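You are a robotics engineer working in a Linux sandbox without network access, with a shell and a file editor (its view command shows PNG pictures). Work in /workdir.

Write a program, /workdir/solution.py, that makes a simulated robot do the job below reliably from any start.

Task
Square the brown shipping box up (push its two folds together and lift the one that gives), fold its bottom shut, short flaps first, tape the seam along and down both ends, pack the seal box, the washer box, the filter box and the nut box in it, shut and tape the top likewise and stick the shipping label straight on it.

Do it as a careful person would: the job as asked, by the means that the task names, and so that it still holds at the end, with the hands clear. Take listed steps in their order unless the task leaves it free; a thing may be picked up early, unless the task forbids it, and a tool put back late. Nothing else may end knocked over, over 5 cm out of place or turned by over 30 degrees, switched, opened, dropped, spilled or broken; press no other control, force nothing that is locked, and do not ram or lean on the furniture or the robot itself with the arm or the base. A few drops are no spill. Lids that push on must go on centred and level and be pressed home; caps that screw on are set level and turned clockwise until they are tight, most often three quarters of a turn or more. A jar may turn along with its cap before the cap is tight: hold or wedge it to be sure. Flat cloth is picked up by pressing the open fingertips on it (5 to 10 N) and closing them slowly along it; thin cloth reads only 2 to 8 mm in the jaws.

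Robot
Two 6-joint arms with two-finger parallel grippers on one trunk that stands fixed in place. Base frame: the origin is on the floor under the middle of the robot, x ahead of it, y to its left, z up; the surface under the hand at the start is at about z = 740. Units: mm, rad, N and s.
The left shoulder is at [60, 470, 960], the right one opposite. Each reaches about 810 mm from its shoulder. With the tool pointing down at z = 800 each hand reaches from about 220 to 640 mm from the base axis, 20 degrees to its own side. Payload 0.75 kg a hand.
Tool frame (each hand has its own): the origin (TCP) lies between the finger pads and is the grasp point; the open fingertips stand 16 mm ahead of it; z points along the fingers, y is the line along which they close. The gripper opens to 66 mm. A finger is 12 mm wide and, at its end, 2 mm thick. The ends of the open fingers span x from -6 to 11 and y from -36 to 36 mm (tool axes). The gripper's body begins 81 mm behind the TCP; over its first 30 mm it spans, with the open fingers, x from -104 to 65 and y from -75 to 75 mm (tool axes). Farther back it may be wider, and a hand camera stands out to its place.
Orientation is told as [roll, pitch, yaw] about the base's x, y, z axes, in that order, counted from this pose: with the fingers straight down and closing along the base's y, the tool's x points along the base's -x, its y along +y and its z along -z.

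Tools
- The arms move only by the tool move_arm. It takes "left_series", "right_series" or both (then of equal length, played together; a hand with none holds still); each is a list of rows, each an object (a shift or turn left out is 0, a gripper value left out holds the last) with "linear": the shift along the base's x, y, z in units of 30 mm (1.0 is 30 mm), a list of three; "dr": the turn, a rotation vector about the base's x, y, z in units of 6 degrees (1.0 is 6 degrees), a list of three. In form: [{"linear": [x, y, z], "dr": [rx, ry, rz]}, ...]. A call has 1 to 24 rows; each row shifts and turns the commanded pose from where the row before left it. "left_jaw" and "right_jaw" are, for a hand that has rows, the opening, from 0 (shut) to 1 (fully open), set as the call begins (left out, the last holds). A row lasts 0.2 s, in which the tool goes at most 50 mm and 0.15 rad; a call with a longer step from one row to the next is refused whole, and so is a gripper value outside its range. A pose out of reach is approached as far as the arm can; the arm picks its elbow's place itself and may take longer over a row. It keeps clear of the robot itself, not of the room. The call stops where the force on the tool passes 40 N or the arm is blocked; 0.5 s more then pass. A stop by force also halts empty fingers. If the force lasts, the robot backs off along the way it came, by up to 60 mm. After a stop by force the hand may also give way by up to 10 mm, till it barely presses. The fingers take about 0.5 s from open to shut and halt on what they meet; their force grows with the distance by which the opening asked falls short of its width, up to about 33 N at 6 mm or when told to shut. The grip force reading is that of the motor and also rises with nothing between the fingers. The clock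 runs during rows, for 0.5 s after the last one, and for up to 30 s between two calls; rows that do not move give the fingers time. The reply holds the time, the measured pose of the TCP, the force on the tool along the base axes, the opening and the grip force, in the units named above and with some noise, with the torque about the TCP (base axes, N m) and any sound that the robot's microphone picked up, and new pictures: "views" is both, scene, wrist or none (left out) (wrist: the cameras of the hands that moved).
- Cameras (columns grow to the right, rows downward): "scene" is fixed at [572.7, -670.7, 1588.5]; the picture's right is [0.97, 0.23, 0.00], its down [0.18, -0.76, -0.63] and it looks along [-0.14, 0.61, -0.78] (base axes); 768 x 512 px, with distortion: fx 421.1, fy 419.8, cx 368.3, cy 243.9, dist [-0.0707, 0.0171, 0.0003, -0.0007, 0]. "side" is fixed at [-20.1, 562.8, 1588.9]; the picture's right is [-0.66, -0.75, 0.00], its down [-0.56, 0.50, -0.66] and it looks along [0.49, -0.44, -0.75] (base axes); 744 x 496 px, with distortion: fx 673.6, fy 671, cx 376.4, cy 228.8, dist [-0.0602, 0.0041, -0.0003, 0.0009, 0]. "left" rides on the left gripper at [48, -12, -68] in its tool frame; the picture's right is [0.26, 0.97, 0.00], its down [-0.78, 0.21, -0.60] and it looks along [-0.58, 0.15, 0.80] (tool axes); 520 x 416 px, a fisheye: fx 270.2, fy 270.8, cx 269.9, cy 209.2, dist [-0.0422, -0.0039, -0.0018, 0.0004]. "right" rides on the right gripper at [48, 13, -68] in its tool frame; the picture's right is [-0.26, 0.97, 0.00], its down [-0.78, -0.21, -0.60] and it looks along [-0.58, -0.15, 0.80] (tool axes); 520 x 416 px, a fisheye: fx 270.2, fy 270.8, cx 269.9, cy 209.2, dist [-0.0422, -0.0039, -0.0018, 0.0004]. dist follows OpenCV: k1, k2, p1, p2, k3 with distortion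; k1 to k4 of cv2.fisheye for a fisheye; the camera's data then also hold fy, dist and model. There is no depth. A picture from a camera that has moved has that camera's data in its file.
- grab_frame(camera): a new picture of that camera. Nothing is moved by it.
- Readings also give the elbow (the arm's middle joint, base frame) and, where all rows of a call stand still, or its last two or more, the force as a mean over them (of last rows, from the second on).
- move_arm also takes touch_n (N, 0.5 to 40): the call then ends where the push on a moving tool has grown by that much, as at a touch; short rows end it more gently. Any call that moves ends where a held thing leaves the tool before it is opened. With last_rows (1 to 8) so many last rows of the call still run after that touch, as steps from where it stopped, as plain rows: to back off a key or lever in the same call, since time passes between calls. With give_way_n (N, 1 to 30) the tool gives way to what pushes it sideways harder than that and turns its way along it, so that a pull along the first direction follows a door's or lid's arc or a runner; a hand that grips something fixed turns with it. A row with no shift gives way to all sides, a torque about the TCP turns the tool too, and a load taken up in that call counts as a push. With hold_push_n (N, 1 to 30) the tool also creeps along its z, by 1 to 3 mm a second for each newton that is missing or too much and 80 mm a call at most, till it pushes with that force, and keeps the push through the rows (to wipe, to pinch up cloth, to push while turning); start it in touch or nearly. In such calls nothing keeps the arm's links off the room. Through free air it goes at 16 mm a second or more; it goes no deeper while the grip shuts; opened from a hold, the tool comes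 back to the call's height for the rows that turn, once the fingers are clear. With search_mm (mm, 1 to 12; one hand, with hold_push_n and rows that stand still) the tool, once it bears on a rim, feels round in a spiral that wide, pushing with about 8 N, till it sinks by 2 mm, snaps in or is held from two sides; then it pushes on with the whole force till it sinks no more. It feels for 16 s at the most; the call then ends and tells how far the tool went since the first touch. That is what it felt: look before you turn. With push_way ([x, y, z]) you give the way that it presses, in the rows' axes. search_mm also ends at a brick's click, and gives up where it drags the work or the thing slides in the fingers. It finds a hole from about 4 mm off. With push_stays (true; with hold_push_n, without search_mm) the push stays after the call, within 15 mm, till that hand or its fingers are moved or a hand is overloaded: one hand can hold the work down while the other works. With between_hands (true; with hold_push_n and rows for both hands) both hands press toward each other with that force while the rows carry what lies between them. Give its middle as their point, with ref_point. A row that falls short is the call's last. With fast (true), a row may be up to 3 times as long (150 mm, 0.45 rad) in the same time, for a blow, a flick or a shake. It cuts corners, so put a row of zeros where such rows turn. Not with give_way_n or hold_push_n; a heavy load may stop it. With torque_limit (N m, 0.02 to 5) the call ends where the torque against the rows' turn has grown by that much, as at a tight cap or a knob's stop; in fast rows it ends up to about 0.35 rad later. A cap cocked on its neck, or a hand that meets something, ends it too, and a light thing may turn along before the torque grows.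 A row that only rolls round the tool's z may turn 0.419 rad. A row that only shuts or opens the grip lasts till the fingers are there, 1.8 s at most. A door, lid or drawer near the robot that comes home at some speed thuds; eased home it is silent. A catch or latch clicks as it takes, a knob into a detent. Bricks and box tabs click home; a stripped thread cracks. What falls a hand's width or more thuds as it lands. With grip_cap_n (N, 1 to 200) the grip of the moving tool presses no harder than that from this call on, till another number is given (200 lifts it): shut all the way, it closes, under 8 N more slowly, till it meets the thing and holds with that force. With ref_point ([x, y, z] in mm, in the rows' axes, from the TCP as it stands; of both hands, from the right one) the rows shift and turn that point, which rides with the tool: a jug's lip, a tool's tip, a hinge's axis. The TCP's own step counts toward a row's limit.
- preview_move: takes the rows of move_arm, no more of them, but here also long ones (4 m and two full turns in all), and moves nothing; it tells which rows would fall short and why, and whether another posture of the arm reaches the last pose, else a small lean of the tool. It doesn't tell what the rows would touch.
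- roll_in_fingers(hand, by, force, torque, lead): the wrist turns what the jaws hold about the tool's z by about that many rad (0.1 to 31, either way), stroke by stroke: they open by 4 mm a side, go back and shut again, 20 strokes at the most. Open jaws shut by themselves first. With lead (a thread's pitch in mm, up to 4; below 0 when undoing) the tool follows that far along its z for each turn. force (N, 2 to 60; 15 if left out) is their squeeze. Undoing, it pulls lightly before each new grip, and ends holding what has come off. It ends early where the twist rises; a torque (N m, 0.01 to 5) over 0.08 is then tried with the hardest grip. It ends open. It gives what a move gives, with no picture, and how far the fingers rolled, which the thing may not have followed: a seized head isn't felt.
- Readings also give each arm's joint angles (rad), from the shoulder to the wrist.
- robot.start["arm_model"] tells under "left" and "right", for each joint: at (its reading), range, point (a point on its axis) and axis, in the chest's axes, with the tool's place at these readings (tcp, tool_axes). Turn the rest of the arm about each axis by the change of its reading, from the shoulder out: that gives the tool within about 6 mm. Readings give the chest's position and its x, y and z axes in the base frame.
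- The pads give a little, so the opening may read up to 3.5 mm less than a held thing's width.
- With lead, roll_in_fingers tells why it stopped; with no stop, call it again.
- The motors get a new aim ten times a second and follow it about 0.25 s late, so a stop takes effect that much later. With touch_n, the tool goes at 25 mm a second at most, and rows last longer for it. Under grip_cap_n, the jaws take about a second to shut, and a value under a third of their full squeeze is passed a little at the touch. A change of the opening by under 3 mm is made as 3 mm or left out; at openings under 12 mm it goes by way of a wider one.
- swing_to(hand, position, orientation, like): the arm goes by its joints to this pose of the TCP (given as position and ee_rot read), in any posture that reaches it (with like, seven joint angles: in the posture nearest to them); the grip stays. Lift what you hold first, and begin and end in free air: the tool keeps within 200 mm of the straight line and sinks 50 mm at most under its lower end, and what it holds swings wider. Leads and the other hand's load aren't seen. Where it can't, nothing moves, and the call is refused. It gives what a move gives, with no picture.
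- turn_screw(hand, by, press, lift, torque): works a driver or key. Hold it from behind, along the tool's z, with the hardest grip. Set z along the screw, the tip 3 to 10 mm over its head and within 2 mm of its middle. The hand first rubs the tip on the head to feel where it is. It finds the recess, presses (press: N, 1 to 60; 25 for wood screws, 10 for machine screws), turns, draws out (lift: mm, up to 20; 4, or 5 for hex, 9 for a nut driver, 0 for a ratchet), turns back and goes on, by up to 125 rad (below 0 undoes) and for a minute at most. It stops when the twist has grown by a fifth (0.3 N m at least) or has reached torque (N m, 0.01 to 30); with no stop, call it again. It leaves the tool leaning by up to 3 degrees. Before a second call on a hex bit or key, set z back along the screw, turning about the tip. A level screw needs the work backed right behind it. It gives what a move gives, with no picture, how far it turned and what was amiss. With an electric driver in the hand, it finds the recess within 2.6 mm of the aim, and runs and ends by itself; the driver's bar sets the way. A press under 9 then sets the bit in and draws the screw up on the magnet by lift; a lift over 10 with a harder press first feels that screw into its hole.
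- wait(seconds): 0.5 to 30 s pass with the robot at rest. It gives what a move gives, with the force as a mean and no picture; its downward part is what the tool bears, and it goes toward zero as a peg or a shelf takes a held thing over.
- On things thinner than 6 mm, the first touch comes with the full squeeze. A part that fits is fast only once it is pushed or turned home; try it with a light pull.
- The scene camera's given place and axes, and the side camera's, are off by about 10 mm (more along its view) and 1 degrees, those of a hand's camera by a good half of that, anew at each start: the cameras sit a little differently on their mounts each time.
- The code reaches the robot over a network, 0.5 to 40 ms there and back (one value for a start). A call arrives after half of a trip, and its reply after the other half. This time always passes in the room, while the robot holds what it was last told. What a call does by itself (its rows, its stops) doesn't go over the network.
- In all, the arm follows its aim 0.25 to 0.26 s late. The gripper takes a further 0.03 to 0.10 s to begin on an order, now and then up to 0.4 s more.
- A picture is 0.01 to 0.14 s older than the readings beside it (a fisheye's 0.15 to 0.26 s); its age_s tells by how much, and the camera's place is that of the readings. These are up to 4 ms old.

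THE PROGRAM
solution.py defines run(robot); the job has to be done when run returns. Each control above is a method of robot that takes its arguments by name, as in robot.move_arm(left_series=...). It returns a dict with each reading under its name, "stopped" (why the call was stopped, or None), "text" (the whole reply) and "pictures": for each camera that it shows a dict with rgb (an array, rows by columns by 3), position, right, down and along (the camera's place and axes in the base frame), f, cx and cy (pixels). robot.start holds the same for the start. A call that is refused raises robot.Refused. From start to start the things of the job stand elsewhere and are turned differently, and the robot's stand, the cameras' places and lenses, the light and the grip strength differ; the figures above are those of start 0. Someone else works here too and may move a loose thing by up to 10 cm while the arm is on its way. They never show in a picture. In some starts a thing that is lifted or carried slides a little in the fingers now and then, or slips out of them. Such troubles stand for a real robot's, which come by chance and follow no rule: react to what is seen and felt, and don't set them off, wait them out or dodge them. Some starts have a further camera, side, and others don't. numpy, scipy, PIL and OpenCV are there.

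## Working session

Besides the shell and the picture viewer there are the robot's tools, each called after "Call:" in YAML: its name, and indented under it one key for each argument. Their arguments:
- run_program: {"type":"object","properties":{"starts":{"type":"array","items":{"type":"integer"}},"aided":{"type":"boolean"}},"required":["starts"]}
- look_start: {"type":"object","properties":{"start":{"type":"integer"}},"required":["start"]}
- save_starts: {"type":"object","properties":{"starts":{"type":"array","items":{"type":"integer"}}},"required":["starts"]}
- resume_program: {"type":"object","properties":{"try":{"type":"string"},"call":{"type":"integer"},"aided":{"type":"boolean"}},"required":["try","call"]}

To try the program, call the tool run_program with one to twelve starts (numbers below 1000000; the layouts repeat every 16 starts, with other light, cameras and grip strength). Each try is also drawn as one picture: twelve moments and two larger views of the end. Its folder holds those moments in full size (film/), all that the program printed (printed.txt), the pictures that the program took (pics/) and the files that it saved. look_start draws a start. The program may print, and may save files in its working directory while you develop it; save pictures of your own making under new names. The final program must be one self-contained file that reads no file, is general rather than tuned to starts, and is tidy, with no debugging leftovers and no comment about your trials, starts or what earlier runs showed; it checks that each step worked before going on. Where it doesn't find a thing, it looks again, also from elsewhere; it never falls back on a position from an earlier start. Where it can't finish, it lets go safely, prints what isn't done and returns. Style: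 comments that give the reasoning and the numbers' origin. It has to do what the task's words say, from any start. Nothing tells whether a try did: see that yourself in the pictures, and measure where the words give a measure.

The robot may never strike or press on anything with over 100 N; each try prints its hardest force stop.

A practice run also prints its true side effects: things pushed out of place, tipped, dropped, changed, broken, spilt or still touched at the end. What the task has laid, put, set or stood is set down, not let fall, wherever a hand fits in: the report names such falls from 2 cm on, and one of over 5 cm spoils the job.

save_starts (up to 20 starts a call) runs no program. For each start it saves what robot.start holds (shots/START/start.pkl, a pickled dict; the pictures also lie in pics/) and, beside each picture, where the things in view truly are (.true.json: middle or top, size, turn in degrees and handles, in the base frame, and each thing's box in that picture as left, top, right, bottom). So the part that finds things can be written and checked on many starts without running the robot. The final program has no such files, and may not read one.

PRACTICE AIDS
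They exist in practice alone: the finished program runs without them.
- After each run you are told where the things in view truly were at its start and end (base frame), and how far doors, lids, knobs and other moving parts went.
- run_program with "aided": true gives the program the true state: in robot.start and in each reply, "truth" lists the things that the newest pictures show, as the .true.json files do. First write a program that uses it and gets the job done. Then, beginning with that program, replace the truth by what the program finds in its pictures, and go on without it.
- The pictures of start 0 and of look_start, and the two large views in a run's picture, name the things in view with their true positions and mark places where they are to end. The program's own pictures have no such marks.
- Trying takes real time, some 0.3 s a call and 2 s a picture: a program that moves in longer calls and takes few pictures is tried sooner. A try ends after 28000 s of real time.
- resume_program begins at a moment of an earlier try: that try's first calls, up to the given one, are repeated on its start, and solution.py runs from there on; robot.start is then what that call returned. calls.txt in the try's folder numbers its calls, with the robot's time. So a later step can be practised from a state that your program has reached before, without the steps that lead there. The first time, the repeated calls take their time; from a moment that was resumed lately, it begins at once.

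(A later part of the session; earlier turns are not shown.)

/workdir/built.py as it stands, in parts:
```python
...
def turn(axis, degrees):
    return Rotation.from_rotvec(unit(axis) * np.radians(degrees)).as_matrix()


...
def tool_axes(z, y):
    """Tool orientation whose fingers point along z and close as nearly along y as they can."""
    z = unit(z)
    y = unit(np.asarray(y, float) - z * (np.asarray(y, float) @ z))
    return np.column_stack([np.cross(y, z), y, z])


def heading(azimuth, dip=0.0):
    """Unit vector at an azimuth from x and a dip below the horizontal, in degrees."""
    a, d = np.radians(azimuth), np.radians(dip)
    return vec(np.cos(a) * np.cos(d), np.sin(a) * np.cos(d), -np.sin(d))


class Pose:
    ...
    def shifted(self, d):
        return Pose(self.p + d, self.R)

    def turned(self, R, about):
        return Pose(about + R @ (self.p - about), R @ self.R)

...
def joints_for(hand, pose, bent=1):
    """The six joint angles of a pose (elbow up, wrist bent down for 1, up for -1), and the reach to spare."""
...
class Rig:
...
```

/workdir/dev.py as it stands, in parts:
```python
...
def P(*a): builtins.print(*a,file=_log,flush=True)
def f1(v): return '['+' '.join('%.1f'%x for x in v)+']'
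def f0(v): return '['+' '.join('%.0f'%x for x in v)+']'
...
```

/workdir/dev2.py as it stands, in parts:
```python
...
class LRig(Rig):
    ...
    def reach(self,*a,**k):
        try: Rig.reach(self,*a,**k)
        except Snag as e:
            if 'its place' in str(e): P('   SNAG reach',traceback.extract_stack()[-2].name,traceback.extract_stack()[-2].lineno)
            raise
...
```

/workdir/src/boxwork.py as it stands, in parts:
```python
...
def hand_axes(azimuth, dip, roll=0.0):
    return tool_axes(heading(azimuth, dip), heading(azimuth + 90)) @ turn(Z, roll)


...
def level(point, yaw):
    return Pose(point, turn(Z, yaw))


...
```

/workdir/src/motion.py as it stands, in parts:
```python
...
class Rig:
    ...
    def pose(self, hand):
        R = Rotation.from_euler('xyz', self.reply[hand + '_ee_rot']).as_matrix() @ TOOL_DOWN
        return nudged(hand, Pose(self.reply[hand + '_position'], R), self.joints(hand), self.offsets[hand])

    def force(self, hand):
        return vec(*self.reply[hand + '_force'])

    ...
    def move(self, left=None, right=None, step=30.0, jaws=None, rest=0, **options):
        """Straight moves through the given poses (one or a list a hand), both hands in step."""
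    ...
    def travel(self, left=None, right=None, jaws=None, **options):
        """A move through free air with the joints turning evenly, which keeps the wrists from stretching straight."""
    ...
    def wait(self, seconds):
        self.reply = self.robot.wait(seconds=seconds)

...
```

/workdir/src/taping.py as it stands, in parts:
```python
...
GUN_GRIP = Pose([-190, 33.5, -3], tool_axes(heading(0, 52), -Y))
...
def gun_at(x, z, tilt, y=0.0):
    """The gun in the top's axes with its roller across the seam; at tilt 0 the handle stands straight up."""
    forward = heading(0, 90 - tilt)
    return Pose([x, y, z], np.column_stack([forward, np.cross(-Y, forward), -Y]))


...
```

```bash
cd /workdir; cat > tmp/a.py <<'E'
from dev2 import *
from taping import *
for top in (level([381,-26,917.4],-35.7),level([367,0,917.4],-31),level([388,-40,917.4],-32),level([380,-41,844],-33)):
  for pt in ((-147,0,53),(-125,-6,45),(-96,-62,53),(-160,75,25)):
    g=gun_at(*pt); s0=joints_for('right',top@g@GUN_GRIP)[1]
    print(f0(top.p),pt,'spare %.0f'%s0,[ '%.1f'%(joints_for('right',top@g.turned(turn(a,1),g.p)@GUN_GRIP)[1]-s0) for a in (X,Y,Z)],f0(np.degrees(joints_for('right',top@g@GUN_GRIP)[0])))
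E
./py tmp/a.py; grep -n -i "spot" src/squaring.py src/turning.py src/labelling.py; cat src/squaring.py
```

```text
[381 -26 917] (-147, 0, 53) spare 36 ['3.4', '1.3', '4.5'] [98 42 51 -68 76 27]
[381 -26 917] (-125, -6, 45) spare 61 ['4.0', '1.3', '4.1'] [94 32 63 -64 68 33]
[381 -26 917] (-96, -62, 53) spare 84 ['3.4', '1.5', '4.7'] [94 36 72 -74 67 42]
[381 -26 917] (-160, 75, 25) spare 30 ['5.1', '1.3', '2.4'] [88 26 48 -44 71 22]
[367 0 917] (-147, 0, 53) spare 39 ['3.5', '1.1', '4.6'] [100 41 53 -68 73 27]
[367 0 917] (-125, -6, 45) spare 63 ['4.2', '1.1', '4.1'] [96 31 64 -64 66 32]
[367 0 917] (-96, -62, 53) spare 86 ['3.5', '1.3', '4.7'] [96 36 73 -74 64 42]
[367 0 917] (-160, 75, 25) spare 29 ['5.2', '1.2', '2.4'] [90 26 47 -42 69 20]
[388 -40 917] (-147, 0, 53) spare 73 ['3.6', '1.0', '4.5'] [98 32 68 -70 70 34]
[388 -40 917] (-125, -6, 45) spare 96 ['4.2', '1.0', '4.0'] [93 24 77 -66 62 37]
[388 -40 917] (-96, -62, 53) spare 121 ['3.6', '1.2', '4.7'] [94 29 85 -77 62 47]
[388 -40 917] (-160, 75, 25) spare 57 ['5.3', '0.9', '2.3'] [87 17 61 -43 64 22]
[380 -41 844] (-147, 0, 53) spare 85 ['3.2', '1.7', '4.7'] [99 37 73 -74 68 45]
[380 -41 844] (-125, -6, 45) spare 114 ['4.0', '1.6', '4.2'] [94 29 83 -72 60 49]
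[380 -41 844] (-96, -62, 53) spare 126 ['3.2', '2.0', '4.8'] [94 37 87 -82 62 58]
[380 -41 844] (-160, 75, 25) spare 94 ['5.2', '1.4', '2.5'] [88 17 76 -50 55 36]
src/squaring.py:3:SPOT_YAW = -32.0
src/squaring.py:18:    job.spot = vec(np.clip(edge + 130, 380, 415), max(-45, job.gun.p[1] + 256))
src/squaring.py:214:    way, swing = [], SPOT_YAW + 90 - job.lying[3]
src/squaring.py:217:        xy = box.p[:2] + (job.spot - box.p[:2]) * min(1, 1.5 * s)
src/squaring.py:238:    job.box = Box(level([*job.spot, TABLE + 127 + HALF_H], SPOT_YAW), 180 - job.lying[4], np.zeros(4), 0)
src/turning.py:3:PACKING_SPOT = vec(385, 25)
src/turning.py:81:    goals = vec(*(job.spot + PACKING_SPOT) / 2 - [15, 0], SPOT_YAW, 1), vec(*PACKING_SPOT, SPOT_YAW, 2)
src/turning.py:122:        astray = off_spot(job.box, PACKING_SPOT, 25, 8)
src/turning.py:127:                drag_box(job, PACKING_SPOT)
from seeing import *

SPOT_YAW = -32.0
# The corner angle from which the shut fingers fit under the leaning end wall.
AJAR = 32


def survey(job):
    rig = job.rig
    for _ in range(3):
        job.lying = calibrate(rig, find_flat_box(rig))
        if job.lying is not None:
            break
    else:
        raise Trouble('the cameras could not be calibrated')
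    edge = find_table_edge(rig)
    job.gun = see_gun(rig, Pose([590, -380, TABLE + 35]), 400)
    job.spot = vec(np.clip(edge + 130, 380, 415), max(-45, job.gun.p[1] + 256))


def slide_flat(rig, flat, goal):
    """Both hands press their open fingertips on the flat box, which grips them better than the table, and move it."""
    def press(frame, height):
        return {h: frame @ tip_pose(vec(-30, y, height), hand_axes(-SIDE[h] * 48, 77), TIP)
                for h, y in (('left', 50), ('right', -190))}

    start, end = lying_frame(flat), lying_frame(goal)
    # A half open box is pressed flat again on the way down.
    rig.travel(**press(start, 80 + 2 * INNER_W * np.sin(np.radians(flat[4]))))
    rig.reach(**press(start, 30))
    drag = 4 * capped(end.p - start.p, 10) / 10
    for frame, force in ((start, -5 * Z), (end, drag - 5 * Z)):
        rig.move(**{h: rig.loaded(h, p, (force, TIP)) for h, p in press(frame, 12).items()}, step=8)
    rig.move(**press(end, 25), step=8)
    rig.anchor(*HANDS)
    rig.rise(TABLE + 120, *HANDS)


def flat_goal(job):
    """The nearest place where both fingertips find table beside the flat box and the right hand clears the gun."""
    x, y, z, yaw, corner = job.lying
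    y = max(min(y, 110), job.gun.p[1] + np.interp(job.gun.p[0], [560, 600], [452, 432]))
    return vec(np.clip(x, 472, 478), y, z, np.clip(yaw, -3, 2), min(corner, 12))


def place_flat(job):
    for _ in range(4):
        job.lying = see_lying_box(job.rig, job.lying)
        goal = flat_goal(job)
        job.rig.note('flat', job.lying, goal)
        if np.all(np.abs(goal - job.lying) < [8, 8, 1, 3, 1]):
            return
        slide_flat(job.rig, job.lying, goal)
    job.lying = see_lying_box(job.rig, job.lying)


def spatula(point, azimuth, dip, width):
    """The hand with one finger above the other and the lower fingertip at `point`."""
    R = tool_axes(heading(azimuth, dip), heading(azimuth, dip - 90))
    return tip_pose(point, R, (3, -max(2, width / 2 + 1), 16))


def clamp_pose(frame, x, z):
    return frame @ spatula(vec(x, -20, z), -4, 45, 0)


def wedge_pose(frame, y, z):
    return frame @ spatula(vec(-75, y, z), 95, 63, 66)


def lifting_pose(frame, angle, shut):
    """The right fingertip on the end wall, which turns up about the fold between the two lower panels."""
    a = np.radians(angle)
    radius = 125 if shut else np.interp(angle, [0, 30, 80], [145, 144, 138])
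    point = vec(np.interp(angle, [10, 60], [-75, -40]), -INNER_L - radius * np.cos(a) - 3 * np.sin(a),
                2 + radius * np.sin(a) - 3 * min(0, np.cos(a)))
    azimuth, dip = np.interp(angle, [60, 130], [95, 82]), np.interp(angle, [10, 50], [63, 47])
    return first_in_reach('right', [frame @ spatula(point, azimuth - 1.5 * k, dip - k, 0 if shut else 66) for k in range(14)])


def close_look(job, hand):
    """The lying box as this hand's own camera sees it from where it is, which takes the arm's last errors out."""
    views = job.rig.look(hand)
    fit = Fit(views, [views[0].cardboard()], lying_box, job.lying, [10, 10, 4, 3, 0], reaches=(30, 20, 12, 6, 4, 3))
    job.rig.seen('the lying box ' + hand, views, fit)
    if fit.quality < 0.45:
        raise Snag('the box is not where it was')
    return lying_frame(fit.x)


def press_down(rig, hand, pose, force):
    """Presses the fingertip on what lies at `pose`; returns how much higher it has come to rest."""
    rig.move(**{hand: rig.loaded(hand, pose, (-force * Z, TIP)).shifted(-3 * Z)}, step=4)
    return rig.pose(hand).p[2] - pose.p[2]


def clamp_flap(job):
    """The lower long flap stands out 4 mm from under the short flap above it. The left fingertip comes in at the
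    height of the gap between the two until it nudges the box, and presses on that ledge. Returns the height of the
    hand with the tip on the bare table."""
    rig = job.rig
    # In a box that has begun to open, the finger can go farther in under the short flap.
    deeper = np.interp(job.lying[4], [5, 15], [0, 10])
    for height in (5.5, 7.0, 4.5):
        rig.reach(left=clamp_pose(lying_frame(job.lying), -146, 30))
        frame = close_look(job, 'left')
        rig.reach(left=clamp_pose(frame, -140, 10), step=10)
        frame = frame.shifted(press_down(rig, 'left', clamp_pose(frame, -140, 0), 4) * Z)
        rig.move(left=clamp_pose(frame, -140, 12), step=6)
        for x in (-134, -128, -122):
            rig.reach(left=clamp_pose(frame, x + deeper, height + deeper / 3), within=1.0, step=4)
        # Pressed harder, the thin fingertip digs into the board's edge and stays caught in it.
        rest = press_down(rig, 'left', clamp_pose(frame, deeper - 119.5, 0), 2.5)
        rig.note('  rest', frame.inv() @ (rig.pose('left') @ vec(3, -2, 16)))
        if 1.8 < rest < 6.5:
            return clamp_pose(frame, 0, 0).p[2]
        release_flap(rig, frame)
    raise Snag('the fingertip missed the flap')


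def release_flap(rig, frame):
    rig.move(left=rig.pose('left').shifted(3 * Z), step=5)
    rig.move(left=rig.aim['left'].shifted(frame.R @ vec(-30, 0, 24)), step=10)
    rig.anchor('left')


def swing_wall(rig, frame, start, end, shut):
    angles = np.linspace(start, end, int(abs(end - start) / 8) + 2)[1:]
    rig.move(right=[lifting_pose(frame, a, shut) for a in angles], step=12)


def lift_fold(job, floor):
    """The right finger's pad presses against the right fold, which lies 5 mm over the table, and carries it up."""
    rig = job.rig
    rig.reach(right=wedge_pose(lying_frame(job.lying), -285, 30))
    frame = close_look(job, 'right')
    rig.reach(right=wedge_pose(frame, -278, 10), step=10)
    frame = frame.shifted(press_down(rig, 'right', wedge_pose(frame, -278, 0), 6) * Z)
    rig.move(right=wedge_pose(frame, -278, 8), step=6)
    for y in (-268, -257):
        rig.reach(right=wedge_pose(frame, y, 2.5), within=1.5, step=5)
    rig.note('  in', frame.inv() @ (rig.pose('right') @ vec(3, -34, 16)))
    for start, end in ((0, 30), (30, 65), (65, 82), (82, 100)):
        swing_wall(rig, frame, start, end, False)
        if rig.pose('left').p[2] < floor + 1.2:
            break
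    else:
        rig.wait(10)
    rig.note('lifted %d left %.1f' % (end, rig.pose('left').p[2] - floor))
    # The hand lets the wall spring back, to about half of its angle; leaving earlier would drag the box along.
    swing_wall(rig, frame, end, end / 2 - 7, False)
    rig.move(right=[rig.aim['right'].shifted(frame.R @ vec(0, -25, z)) for z in (10, 60)], step=15)


def overfold(job, depth):
    """The creases spring back by about 45 degrees, so the shut fingertips lay the wall over by that much too far."""
    rig, frame, corner = job.rig, lying_frame(job.lying), job.lying[4]
    start = lifting_pose(frame, corner - 14, True)
    rig.travel(right=start.shifted(frame.R @ vec(0, -40, 60)), jaws={'right': 0})
    rig.reach(right=[start.shifted(frame.R @ vec(0, -25, 0)), start])
    swing_wall(rig, frame, corner - 14, depth, True)
    rig.note('deep')
    rig.wait(20)
    swing_wall(rig, frame, depth, 60, True)


def see_corner(job, hands):
    job.rig.rise(TABLE + 220, *hands)
    job.lying = see_lying_box(job.rig, job.lying, hands)
    return job.lying[4]


def open_up(job):
    rig, depth = job.rig, 135
    if job.lying[4] > 90:
        return rig.wait(20)
    if job.lying[4] < AJAR or job.lying[4] < 60 and np.any(np.abs(flat_goal(job) - job.lying) > [50, 50, 1, 18, 1]):
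        place_flat(job)
    frame = lying_frame(job.lying)
    rig.travel(left=clamp_pose(frame, -160, 130), right=wedge_pose(frame, -285, 170), jaws={'left': 0, 'right': 66})
    floor = clamp_flap(job)
    if job.lying[4] < AJAR:
        lift_fold(job, floor)
    for _ in range(3):
        if rig.pose('left').p[2] < floor + 1.2 or not AJAR <= see_corner(job, ['right']) < 86:
            break
        depth = 135 if job.lying[4] < 65 else min(150, depth + 91 - job.lying[4])
        overfold(job, depth)
    release_flap(rig, frame)


def square_box(job):
    for _ in range(5):
        try:
            open_up(job)
        except Snag:
            withdraw(job.rig, TABLE + 220)
        if 83 < see_corner(job, HANDS) < 103:
            return
    raise Trouble('the box could not be squared up')


def lying_pose(values):
    """The lying box's middle and axes: x along it, y up, z away from the robot."""
    corner = np.radians(values[4])
    return lying_frame(values) @ Pose([0, -INNER_W * np.cos(corner), BOARD + INNER_W * np.sin(corner)], LYING)


def tip_up(job):
    """The left hand takes the upper long flap at the near end and stands the box on its far end, bottom up."""
    rig = job.rig
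    box = lying_pose(job.lying)
    grip = Pose([25 - INNER_W * np.cos(np.radians(job.lying[4])), 76.75, -102], tool_axes(turn(Y, -25) @ Z, Y))
    way, swing = [], SPOT_YAW + 90 - job.lying[3]
    for s in np.linspace(0, 1, 10):
        R = turn(Z, s * swing) @ box.R @ turn(X, 90 * s)
        xy = box.p[:2] + (job.spot - box.p[:2]) * min(1, 1.5 * s)
        way.append(Pose([*xy, TABLE + 12 + 127 * abs(R[2, 2]) + HALF_W * abs(R[2, 1])], R) @ grip)
    park(rig, 'right')
    rig.travel(left=(box @ grip @ Pose(-70 * Z)).shifted(90 * Z), jaws={'left': 66})
    rig.reach(left=box @ grip @ Pose(-60 * Z))
    rig.reach(left=box @ grip, step=15)
    rig.move(jaws={'left': 0}, rest=4)
    rig.note('pinched', rig.width('left'))
    if rig.width('left') < 1:
        raise Snag('the flap is not between the fingers')
    rig.move(left=way[0], step=10)
    rig.move(left=way[1:], step=20)
    rig.move(left=way[-1].shifted(-12 * Z), step=8, rest=2)
    rig.note('down')
    rig.move(jaws={'left': 50}, rest=3)
    rig.move(left=rig.aim['left'] @ Pose(-70 * Z), step=20)


def stand_up(job):
    """A box that has slid out of the fingers on the way has either come to stand or fallen back."""
    rig = job.rig
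    job.box = Box(level([*job.spot, TABLE + 127 + HALF_H], SPOT_YAW), 180 - job.lying[4], np.zeros(4), 0)
    for _ in range(4):
        try:
            tip_up(job)
        except Snag:
            withdraw(rig, job.box.top.p[2] + 115)
        with suppress(Trouble):
            return see_box(job)
        see_corner(job, HANDS)
    raise Trouble('the box could not be stood up')
```

```bash
cd /workdir; cat > solution.py <<'E'
import sys
sys.path.insert(0,'/workdir')
from dev2 import *
def run(robot):
    rig=Rig(robot)
    L=Pose([300,330,800],hand_axes(-20,80)); R=Pose([300,-330,800],hand_axes(20,80))
    rig.travel(left=L.shifted(100*Z),right=R.shifted(100*Z)); rig.reach(left=L,right=R)
    rig.move(left=L.shifted(-58*Z),step=10); rig.wait(1); P('left pressing',f1(rig.force('left')),f1(rig.pose('left').p))
    try: rig.move(right=R.shifted(-70*Z),step=10,touch_n=5)
    except Snag as e: P(e)
    rig.wait(1); P('after',f1(rig.force('left')),f1(rig.pose('left').p))
    rig.move(left=L.shifted(0*Z),step=10); rig.wait(1); P('up',f1(rig.pose('left').p))
E
cat > tmp/a.py <<'E'
from dev2 import *
from taping import *
G=Pose([-196,33.7,-2],tool_axes(heading(0,37.5),-Y)); print(G.R[:,2],np.degrees(np.arctan2(-G.R[2,2],G.R[0,2])),np.degrees(np.arctan2(-GUN_GRIP.R[2,2],GUN_GRIP.R[0,2])))
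for top in (level([381,-26,917.4],-35.7),level([367,0,917.4],-31),level([388,-40,917.4],-32),level([380,-41,844],-33)):
  for pt in ((-147,0,53),(-125,-6,45),(-96,-62,53),(-160,75,25)):
    g=gun_at(*pt); s0=joints_for('right',top@g@G)[1]
    print(f0(top.p),pt,'spare %.0f'%s0,[ '%.1f'%(joints_for('right',top@g.turned(turn(a,1),g.p)@G)[1]-s0) for a in (X,Y,Z)],f0(np.degrees(joints_for('right',top@g@G)[0])))
E
./py tmp/a.py
```

```text
[ 0.8  0.  -0.6] 37.5 52.0
[381 -26 917] (-147, 0, 53) spare -18 ['3.5', '1.3', '4.5'] [98 60 11 -63 99 8]
[381 -26 917] (-125, -6, 45) spare 8 ['4.2', '1.3', '4.1'] [94 47 30 -55 91 16]
[381 -26 917] (-96, -62, 53) spare 32 ['3.6', '1.5', '4.7'] [94 47 49 -62 84 27]
[381 -26 917] (-160, 75, 25) spare -23 ['5.2', '1.4', '2.3'] [87 43 11 -38 99 9]
[367 0 917] (-147, 0, 53) spare -15 ['3.6', '1.2', '4.6'] [100 60 11 -62 97 7]
[367 0 917] (-125, -6, 45) spare 10 ['4.3', '1.2', '4.1'] [96 46 32 -55 88 16]
[367 0 917] (-96, -62, 53) spare 34 ['3.7', '1.4', '4.8'] [96 46 50 -62 82 27]
[367 0 917] (-160, 75, 25) spare -24 ['5.3', '1.2', '2.3'] [89 43 11 -37 98 7]
[388 -40 917] (-147, 0, 53) spare 20 ['3.7', '1.0', '4.6'] [99 45 41 -61 90 19]
[388 -40 917] (-125, -6, 45) spare 43 ['4.4', '1.0', '4.1'] [94 34 55 -55 81 23]
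[388 -40 917] (-96, -62, 53) spare 68 ['3.8', '1.2', '4.8'] [94 37 66 -63 77 33]
[388 -40 917] (-160, 75, 25) spare 3 ['5.4', '1.0', '2.2'] [87 35 23 -36 93 9]
[380 -41 844] (-147, 0, 53) spare 33 ['3.5', '1.8', '4.7'] [99 47 49 -62 85 30]
[380 -41 844] (-125, -6, 45) spare 62 ['4.2', '1.7', '4.2'] [94 36 64 -57 76 34]
[380 -41 844] (-96, -62, 53) spare 76 ['3.5', '2.0', '4.9'] [95 43 69 -65 75 42]
[380 -41 844] (-160, 75, 25) spare 42 ['5.4', '1.5', '2.4'] [88 26 54 -38 77 23]
```

Call:
run_program:
  starts: [0]
  aided: true

```text
start 0: the program crashed; ended at 8 s after 6 calls; force stops 1, the hardest at 51 N; side effects: none; picture: runs/100_start0/film.png
truly, at the start (base frame, mm): brown shipping box middle [438.0, 69.0, 742.0], turned -101.0 degrees; seal box middle [442.0, 400.0, 764.0], turned -44.0 degrees; brown shipping box inside top [394.0, 78.0, 818.0], turned -101.0 degrees; washer box middle [513.0, 470.0, 766.0], turned -49.0 degrees; filter box middle [533.0, 307.0, 763.0], turned -47.0 degrees; nut box middle [604.0, 377.0, 765.0], turned -43.0 degrees; shipping label middle [439.0, -465.0, 821.0], turned -94.0 degrees; order board middle [519.0, 392.0, 743.0], turned -136.0 degrees; brown shipping box back bottom flap middle [321.0, -60.0, 751.0], turned to 0.0 degrees (shut 90.0, open 0.0); brown shipping box back wall middle [408.0, -78.0, 751.0], turned to 178.0 degrees (shut 90.0, open 0.0); brown shipping box front bottom flap middle [351.0, 87.0, 742.0], turned to 0.0 degrees (shut 90.0, open 0.0); brown shipping box right wall middle [401.0, -113.0, 744.0], turned to 2.0 degrees (shut 90.0, open 0.0); brown shipping box left bottom flap middle [362.0, 120.0, 748.0], turned to 0.0 degrees (shut 90.0, open 0.0);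 brown shipping box left wall middle [445.0, 103.0, 748.0], turned to 2.0 degrees (shut 90.0, open 0.0); brown shipping box back top flap middle [495.0, -96.0, 751.0], turned to 0.0 degrees (shut 90.0, open 0.0); brown shipping box left top flap middle [528.0, 87.0, 748.0], turned to 0.0 degrees (shut 90.0, open 0.0)
truly, at the end (base frame, mm): brown shipping box middle [438.0, 69.0, 742.0], turned -101.0 degrees; seal box middle [442.0, 400.0, 764.0], turned -44.0 degrees; brown shipping box inside top [394.0, 78.0, 818.0], turned -101.0 degrees; washer box middle [513.0, 470.0, 766.0], turned -49.0 degrees; filter box middle [533.0, 307.0, 763.0], turned -47.0 degrees; nut box middle [604.0, 377.0, 765.0], turned -43.0 degrees; shipping label middle [439.0, -465.0, 821.0], turned -94.0 degrees; red tape gun middle [410.0, -327.0, 775.0], turned -4.0 degrees; tape gun board middle [409.0, -397.0, 743.0], turned -94.0 degrees; label feeder middle [465.0, -467.0, 783.0], turned -94.0 degrees; brown shipping box left bottom flap middle [362.0, 120.0, 748.0], turned to 0.0 degrees (shut 90.0, open 0.0); order board middle [519.0, 392.0, 743.0], turned -136.0 degrees; brown shipping box right bottom flap middle [318.0, -95.0, 744.0], turned to -0.0 degrees (shut 90.0, open 0.0); brown shipping box right wall middle [401.0, -113.0, 744.0], turned to 2.0 degrees (shut 90.0, open 0.0); brown shipping box front bottom flap middle [351.0, 87.0, 742.0], turned to 0.0 degrees (shut 90.0, open 0.0); brown shipping box left wall middle [445.0, 103.0, 748.0], turned to 2.0 degrees (shut 90.0, open 0.0)
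truly, parts that move: brown shipping box back bottom flap turns from 90 (shut) to 0 (open) degrees: 0 at the start, 0 to 0 on the way, 0 at the end; brown shipping box back wall turns from 90 (shut) to 0 (open) degrees: 178 at the start, 178 to 178 on the way, 178 at the end; brown shipping box front bottom flap turns from 90 (shut) to 0 (open) degrees: 0 at the start, 0 to 0 on the way, 0 at the end; brown shipping box right wall turns from 90 (shut) to 0 (open) degrees: 2 at the start, 2 to 2 on the way, 2 at the end; brown shipping box left bottom flap turns from 90 (shut) to 0 (open) degrees: 0 at the start, 0 to 0 on the way, 0 at the end; brown shipping box left wall turns from 90 (shut) to 0 (open) degrees: 2 at the start, 2 to 2 on the way, 2 at the end; brown shipping box back top flap turns from 90 (shut) to 0 (open) degrees: 0 at the start, 0 to 0 on the way, 0 at the end; brown shipping box left top flap turns from 90 (shut) to 0 (open) degrees: 0 at the start, 0 to 0 on the way, 0 at the end
Traceback (most recent call last):
  File "solution.py", line 8, in run
    rig.move(left=L.shifted(-58*Z),step=10); rig.wait(1); P('left pressing',f1(rig.force('left')),f1(rig.pose('left').p))
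    ~~~~~~~~^^^^^^^^^^^^^^^^^^^^^^^^^^^^^^^
  File "/workdir/src/motion.py", line 127, in move
    self.play(paths, jaws, **options)
    ~~~~~~~~~^^^^^^^^^^^^^^^^^^^^^^^^
  File "/workdir/src/motion.py", line 106, in play
    raise Snag(self.reply['stopped'])
motion.Snag: stopped in row 6 (left hand): the force on the tool passed its limit at 51 N (the readings are from after the stop); the commanded pose is now the measured one
```

```bash
cd /workdir; ./last 10
```

```text
== 100_start0  (6 calls)
```

```bash
cd /workdir; cat > solution.py <<'E'
import sys
sys.path.insert(0,'/workdir')
from dev2 import *
def run(robot):
    rig=Rig(robot)
    L=Pose([440,120,800],hand_axes(-45,75)); R=Pose([420,-110,800],hand_axes(45,75))
    rig.travel(left=L.shifted(100*Z),right=R.shifted(100*Z)); rig.reach(left=L,right=R); rig.wait(1); P('free',f1(rig.force('left')),f1(rig.pose('left').p))
    rig.move(left=L.shifted(-52*Z),step=8); rig.wait(1); P('left pressing',f1(rig.force('left')),f1(rig.pose('left').p))
    try: rig.move(right=R.shifted(-70*Z),step=10,touch_n=5)
    except Snag as e: P(e)
    rig.wait(1); P('after',f1(rig.force('left')),f1(rig.pose('left').p))
    rig.move(left=L.shifted(0*Z),step=10); rig.wait(1); P('up',f1(rig.force('left')),f1(rig.pose('left').p))
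E
```

```text
(no output)
```

Call:
run_program:
  starts: [0]
  aided: true

```text
start 0: the program ran to its end; ended at 18 s after 12 calls; force stops 0; side effects: ct carton back is still touched; picture: runs/101_start0/film.png
truly, at the start (base frame, mm): brown shipping box middle [438.0, 69.0, 742.0], turned -101.0 degrees; seal box middle [442.0, 400.0, 764.0], turned -44.0 degrees; brown shipping box inside top [394.0, 78.0, 818.0], turned -101.0 degrees; washer box middle [513.0, 470.0, 766.0], turned -49.0 degrees; filter box middle [533.0, 307.0, 763.0], turned -47.0 degrees; nut box middle [604.0, 377.0, 765.0], turned -43.0 degrees; shipping label middle [439.0, -465.0, 821.0], turned -94.0 degrees; order board middle [519.0, 392.0, 743.0], turned -136.0 degrees; brown shipping box back bottom flap middle [321.0, -60.0, 751.0], turned to 0.0 degrees (shut 90.0, open 0.0); brown shipping box back wall middle [408.0, -78.0, 751.0], turned to 178.0 degrees (shut 90.0, open 0.0); brown shipping box front bottom flap middle [351.0, 87.0, 742.0], turned to 0.0 degrees (shut 90.0, open 0.0); brown shipping box right wall middle [401.0, -113.0, 744.0], turned to 2.0 degrees (shut 90.0, open 0.0); brown shipping box left bottom flap middle [362.0, 120.0, 748.0], turned to 0.0 degrees (shut 90.0, open 0.0); brown shipping box left wall middle [445.0, 103.0, 748.0], turned to 2.0 degrees (shut 90.0, open 0.0); brown shipping box back top flap middle [495.0, -96.0, 751.0], turned to 0.0 degrees (shut 90.0, open 0.0); brown shipping box left top flap middle [528.0, 87.0, 748.0], turned to 0.0 degrees (shut 90.0, open 0.0)
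truly, at the end (base frame, mm): brown shipping box middle [443.0, 64.0, 742.0], turned -102.0 degrees; seal box middle [442.0, 400.0, 764.0], turned -44.0 degrees; brown shipping box inside top [399.0, 73.0, 819.0], turned -102.0 degrees; washer box middle [513.0, 470.0, 766.0], turned -49.0 degrees; filter box middle [533.0, 307.0, 763.0], turned -47.0 degrees; nut box middle [604.0, 377.0, 765.0], turned -43.0 degrees; shipping label middle [439.0, -465.0, 821.0], turned -94.0 degrees; brown shipping box right wall middle [406.0, -117.0, 744.0], turned to 2.0 degrees (shut 90.0, open 0.0); brown shipping box back wall middle [413.0, -83.0, 751.0], turned to 178.0 degrees (shut 90.0, open 0.0); brown shipping box left wall middle [450.0, 99.0, 749.0], turned to 2.0 degrees (shut 90.0, open 0.0); brown shipping box right top flap middle [489.0, -134.0, 744.0], turned to -0.0 degrees (shut 90.0, open 0.0); brown shipping box back top flap middle [500.0, -101.0, 751.0], turned to 0.0 degrees (shut 90.0, open 0.0); brown shipping box left bottom flap middle [367.0, 116.0, 749.0], turned to 0.0 degrees (shut 90.0, open 0.0); brown shipping box back bottom flap middle [326.0, -65.0, 751.0], turned to 0.0 degrees (shut 90.0, open 0.0); brown shipping box left top flap middle [533.0, 81.0, 749.0], turned to 0.0 degrees (shut 90.0, open 0.0); brown shipping box front bottom flap middle [356.0, 82.0, 742.0], turned to 0.1 degrees (shut 90.0, open 0.0)
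truly, parts that move: brown shipping box back bottom flap turns from 90 (shut) to 0 (open) degrees: 0 at the start, 0 to 0 on the way, 0 at the end; brown shipping box back wall turns from 90 (shut) to 0 (open) degrees: 178 at the start, 178 to 178 on the way, 178 at the end; brown shipping box front bottom flap turns from 90 (shut) to 0 (open) degrees: 0 at the start, 0 to 0.1 on the way, 0.1 at the end; brown shipping box right wall turns from 90 (shut) to 0 (open) degrees: 2 at the start, 2 to 2 on the way, 2 at the end; brown shipping box left bottom flap turns from 90 (shut) to 0 (open) degrees: 0 at the start, 0 to 0 on the way, 0 at the end; brown shipping box left wall turns from 90 (shut) to 0 (open) degrees: 2 at the start, 2 to 2 on the way, 2 at the end; brown shipping box back top flap turns from 90 (shut) to 0 (open) degrees: 0 at the start, 0 to 0 on the way, 0 at the end; brown shipping box left top flap turns from 90 (shut) to 0 (open) degrees: 0 at the start, 0 to 0 on the way, 0 at the end
```

```bash
cd /workdir; ./last 10
```

```text
== 101_start0  (12 calls)
free [-5.6 4.9 1.0] [440.6 118.8 798.9]
left pressing [-6.8 7.5 20.2] [443.0 117.2 763.7]
stopped in row 5 (right hand): the force on the tool changed by as much as was asked; the commanded pose now lies on the row's line, as far along as the tool got
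after [1.7 -1.1 1.7] [443.2 116.8 763.8]
up [-0.3 -0.1 -5.0] [445.7 113.4 819.0]
```

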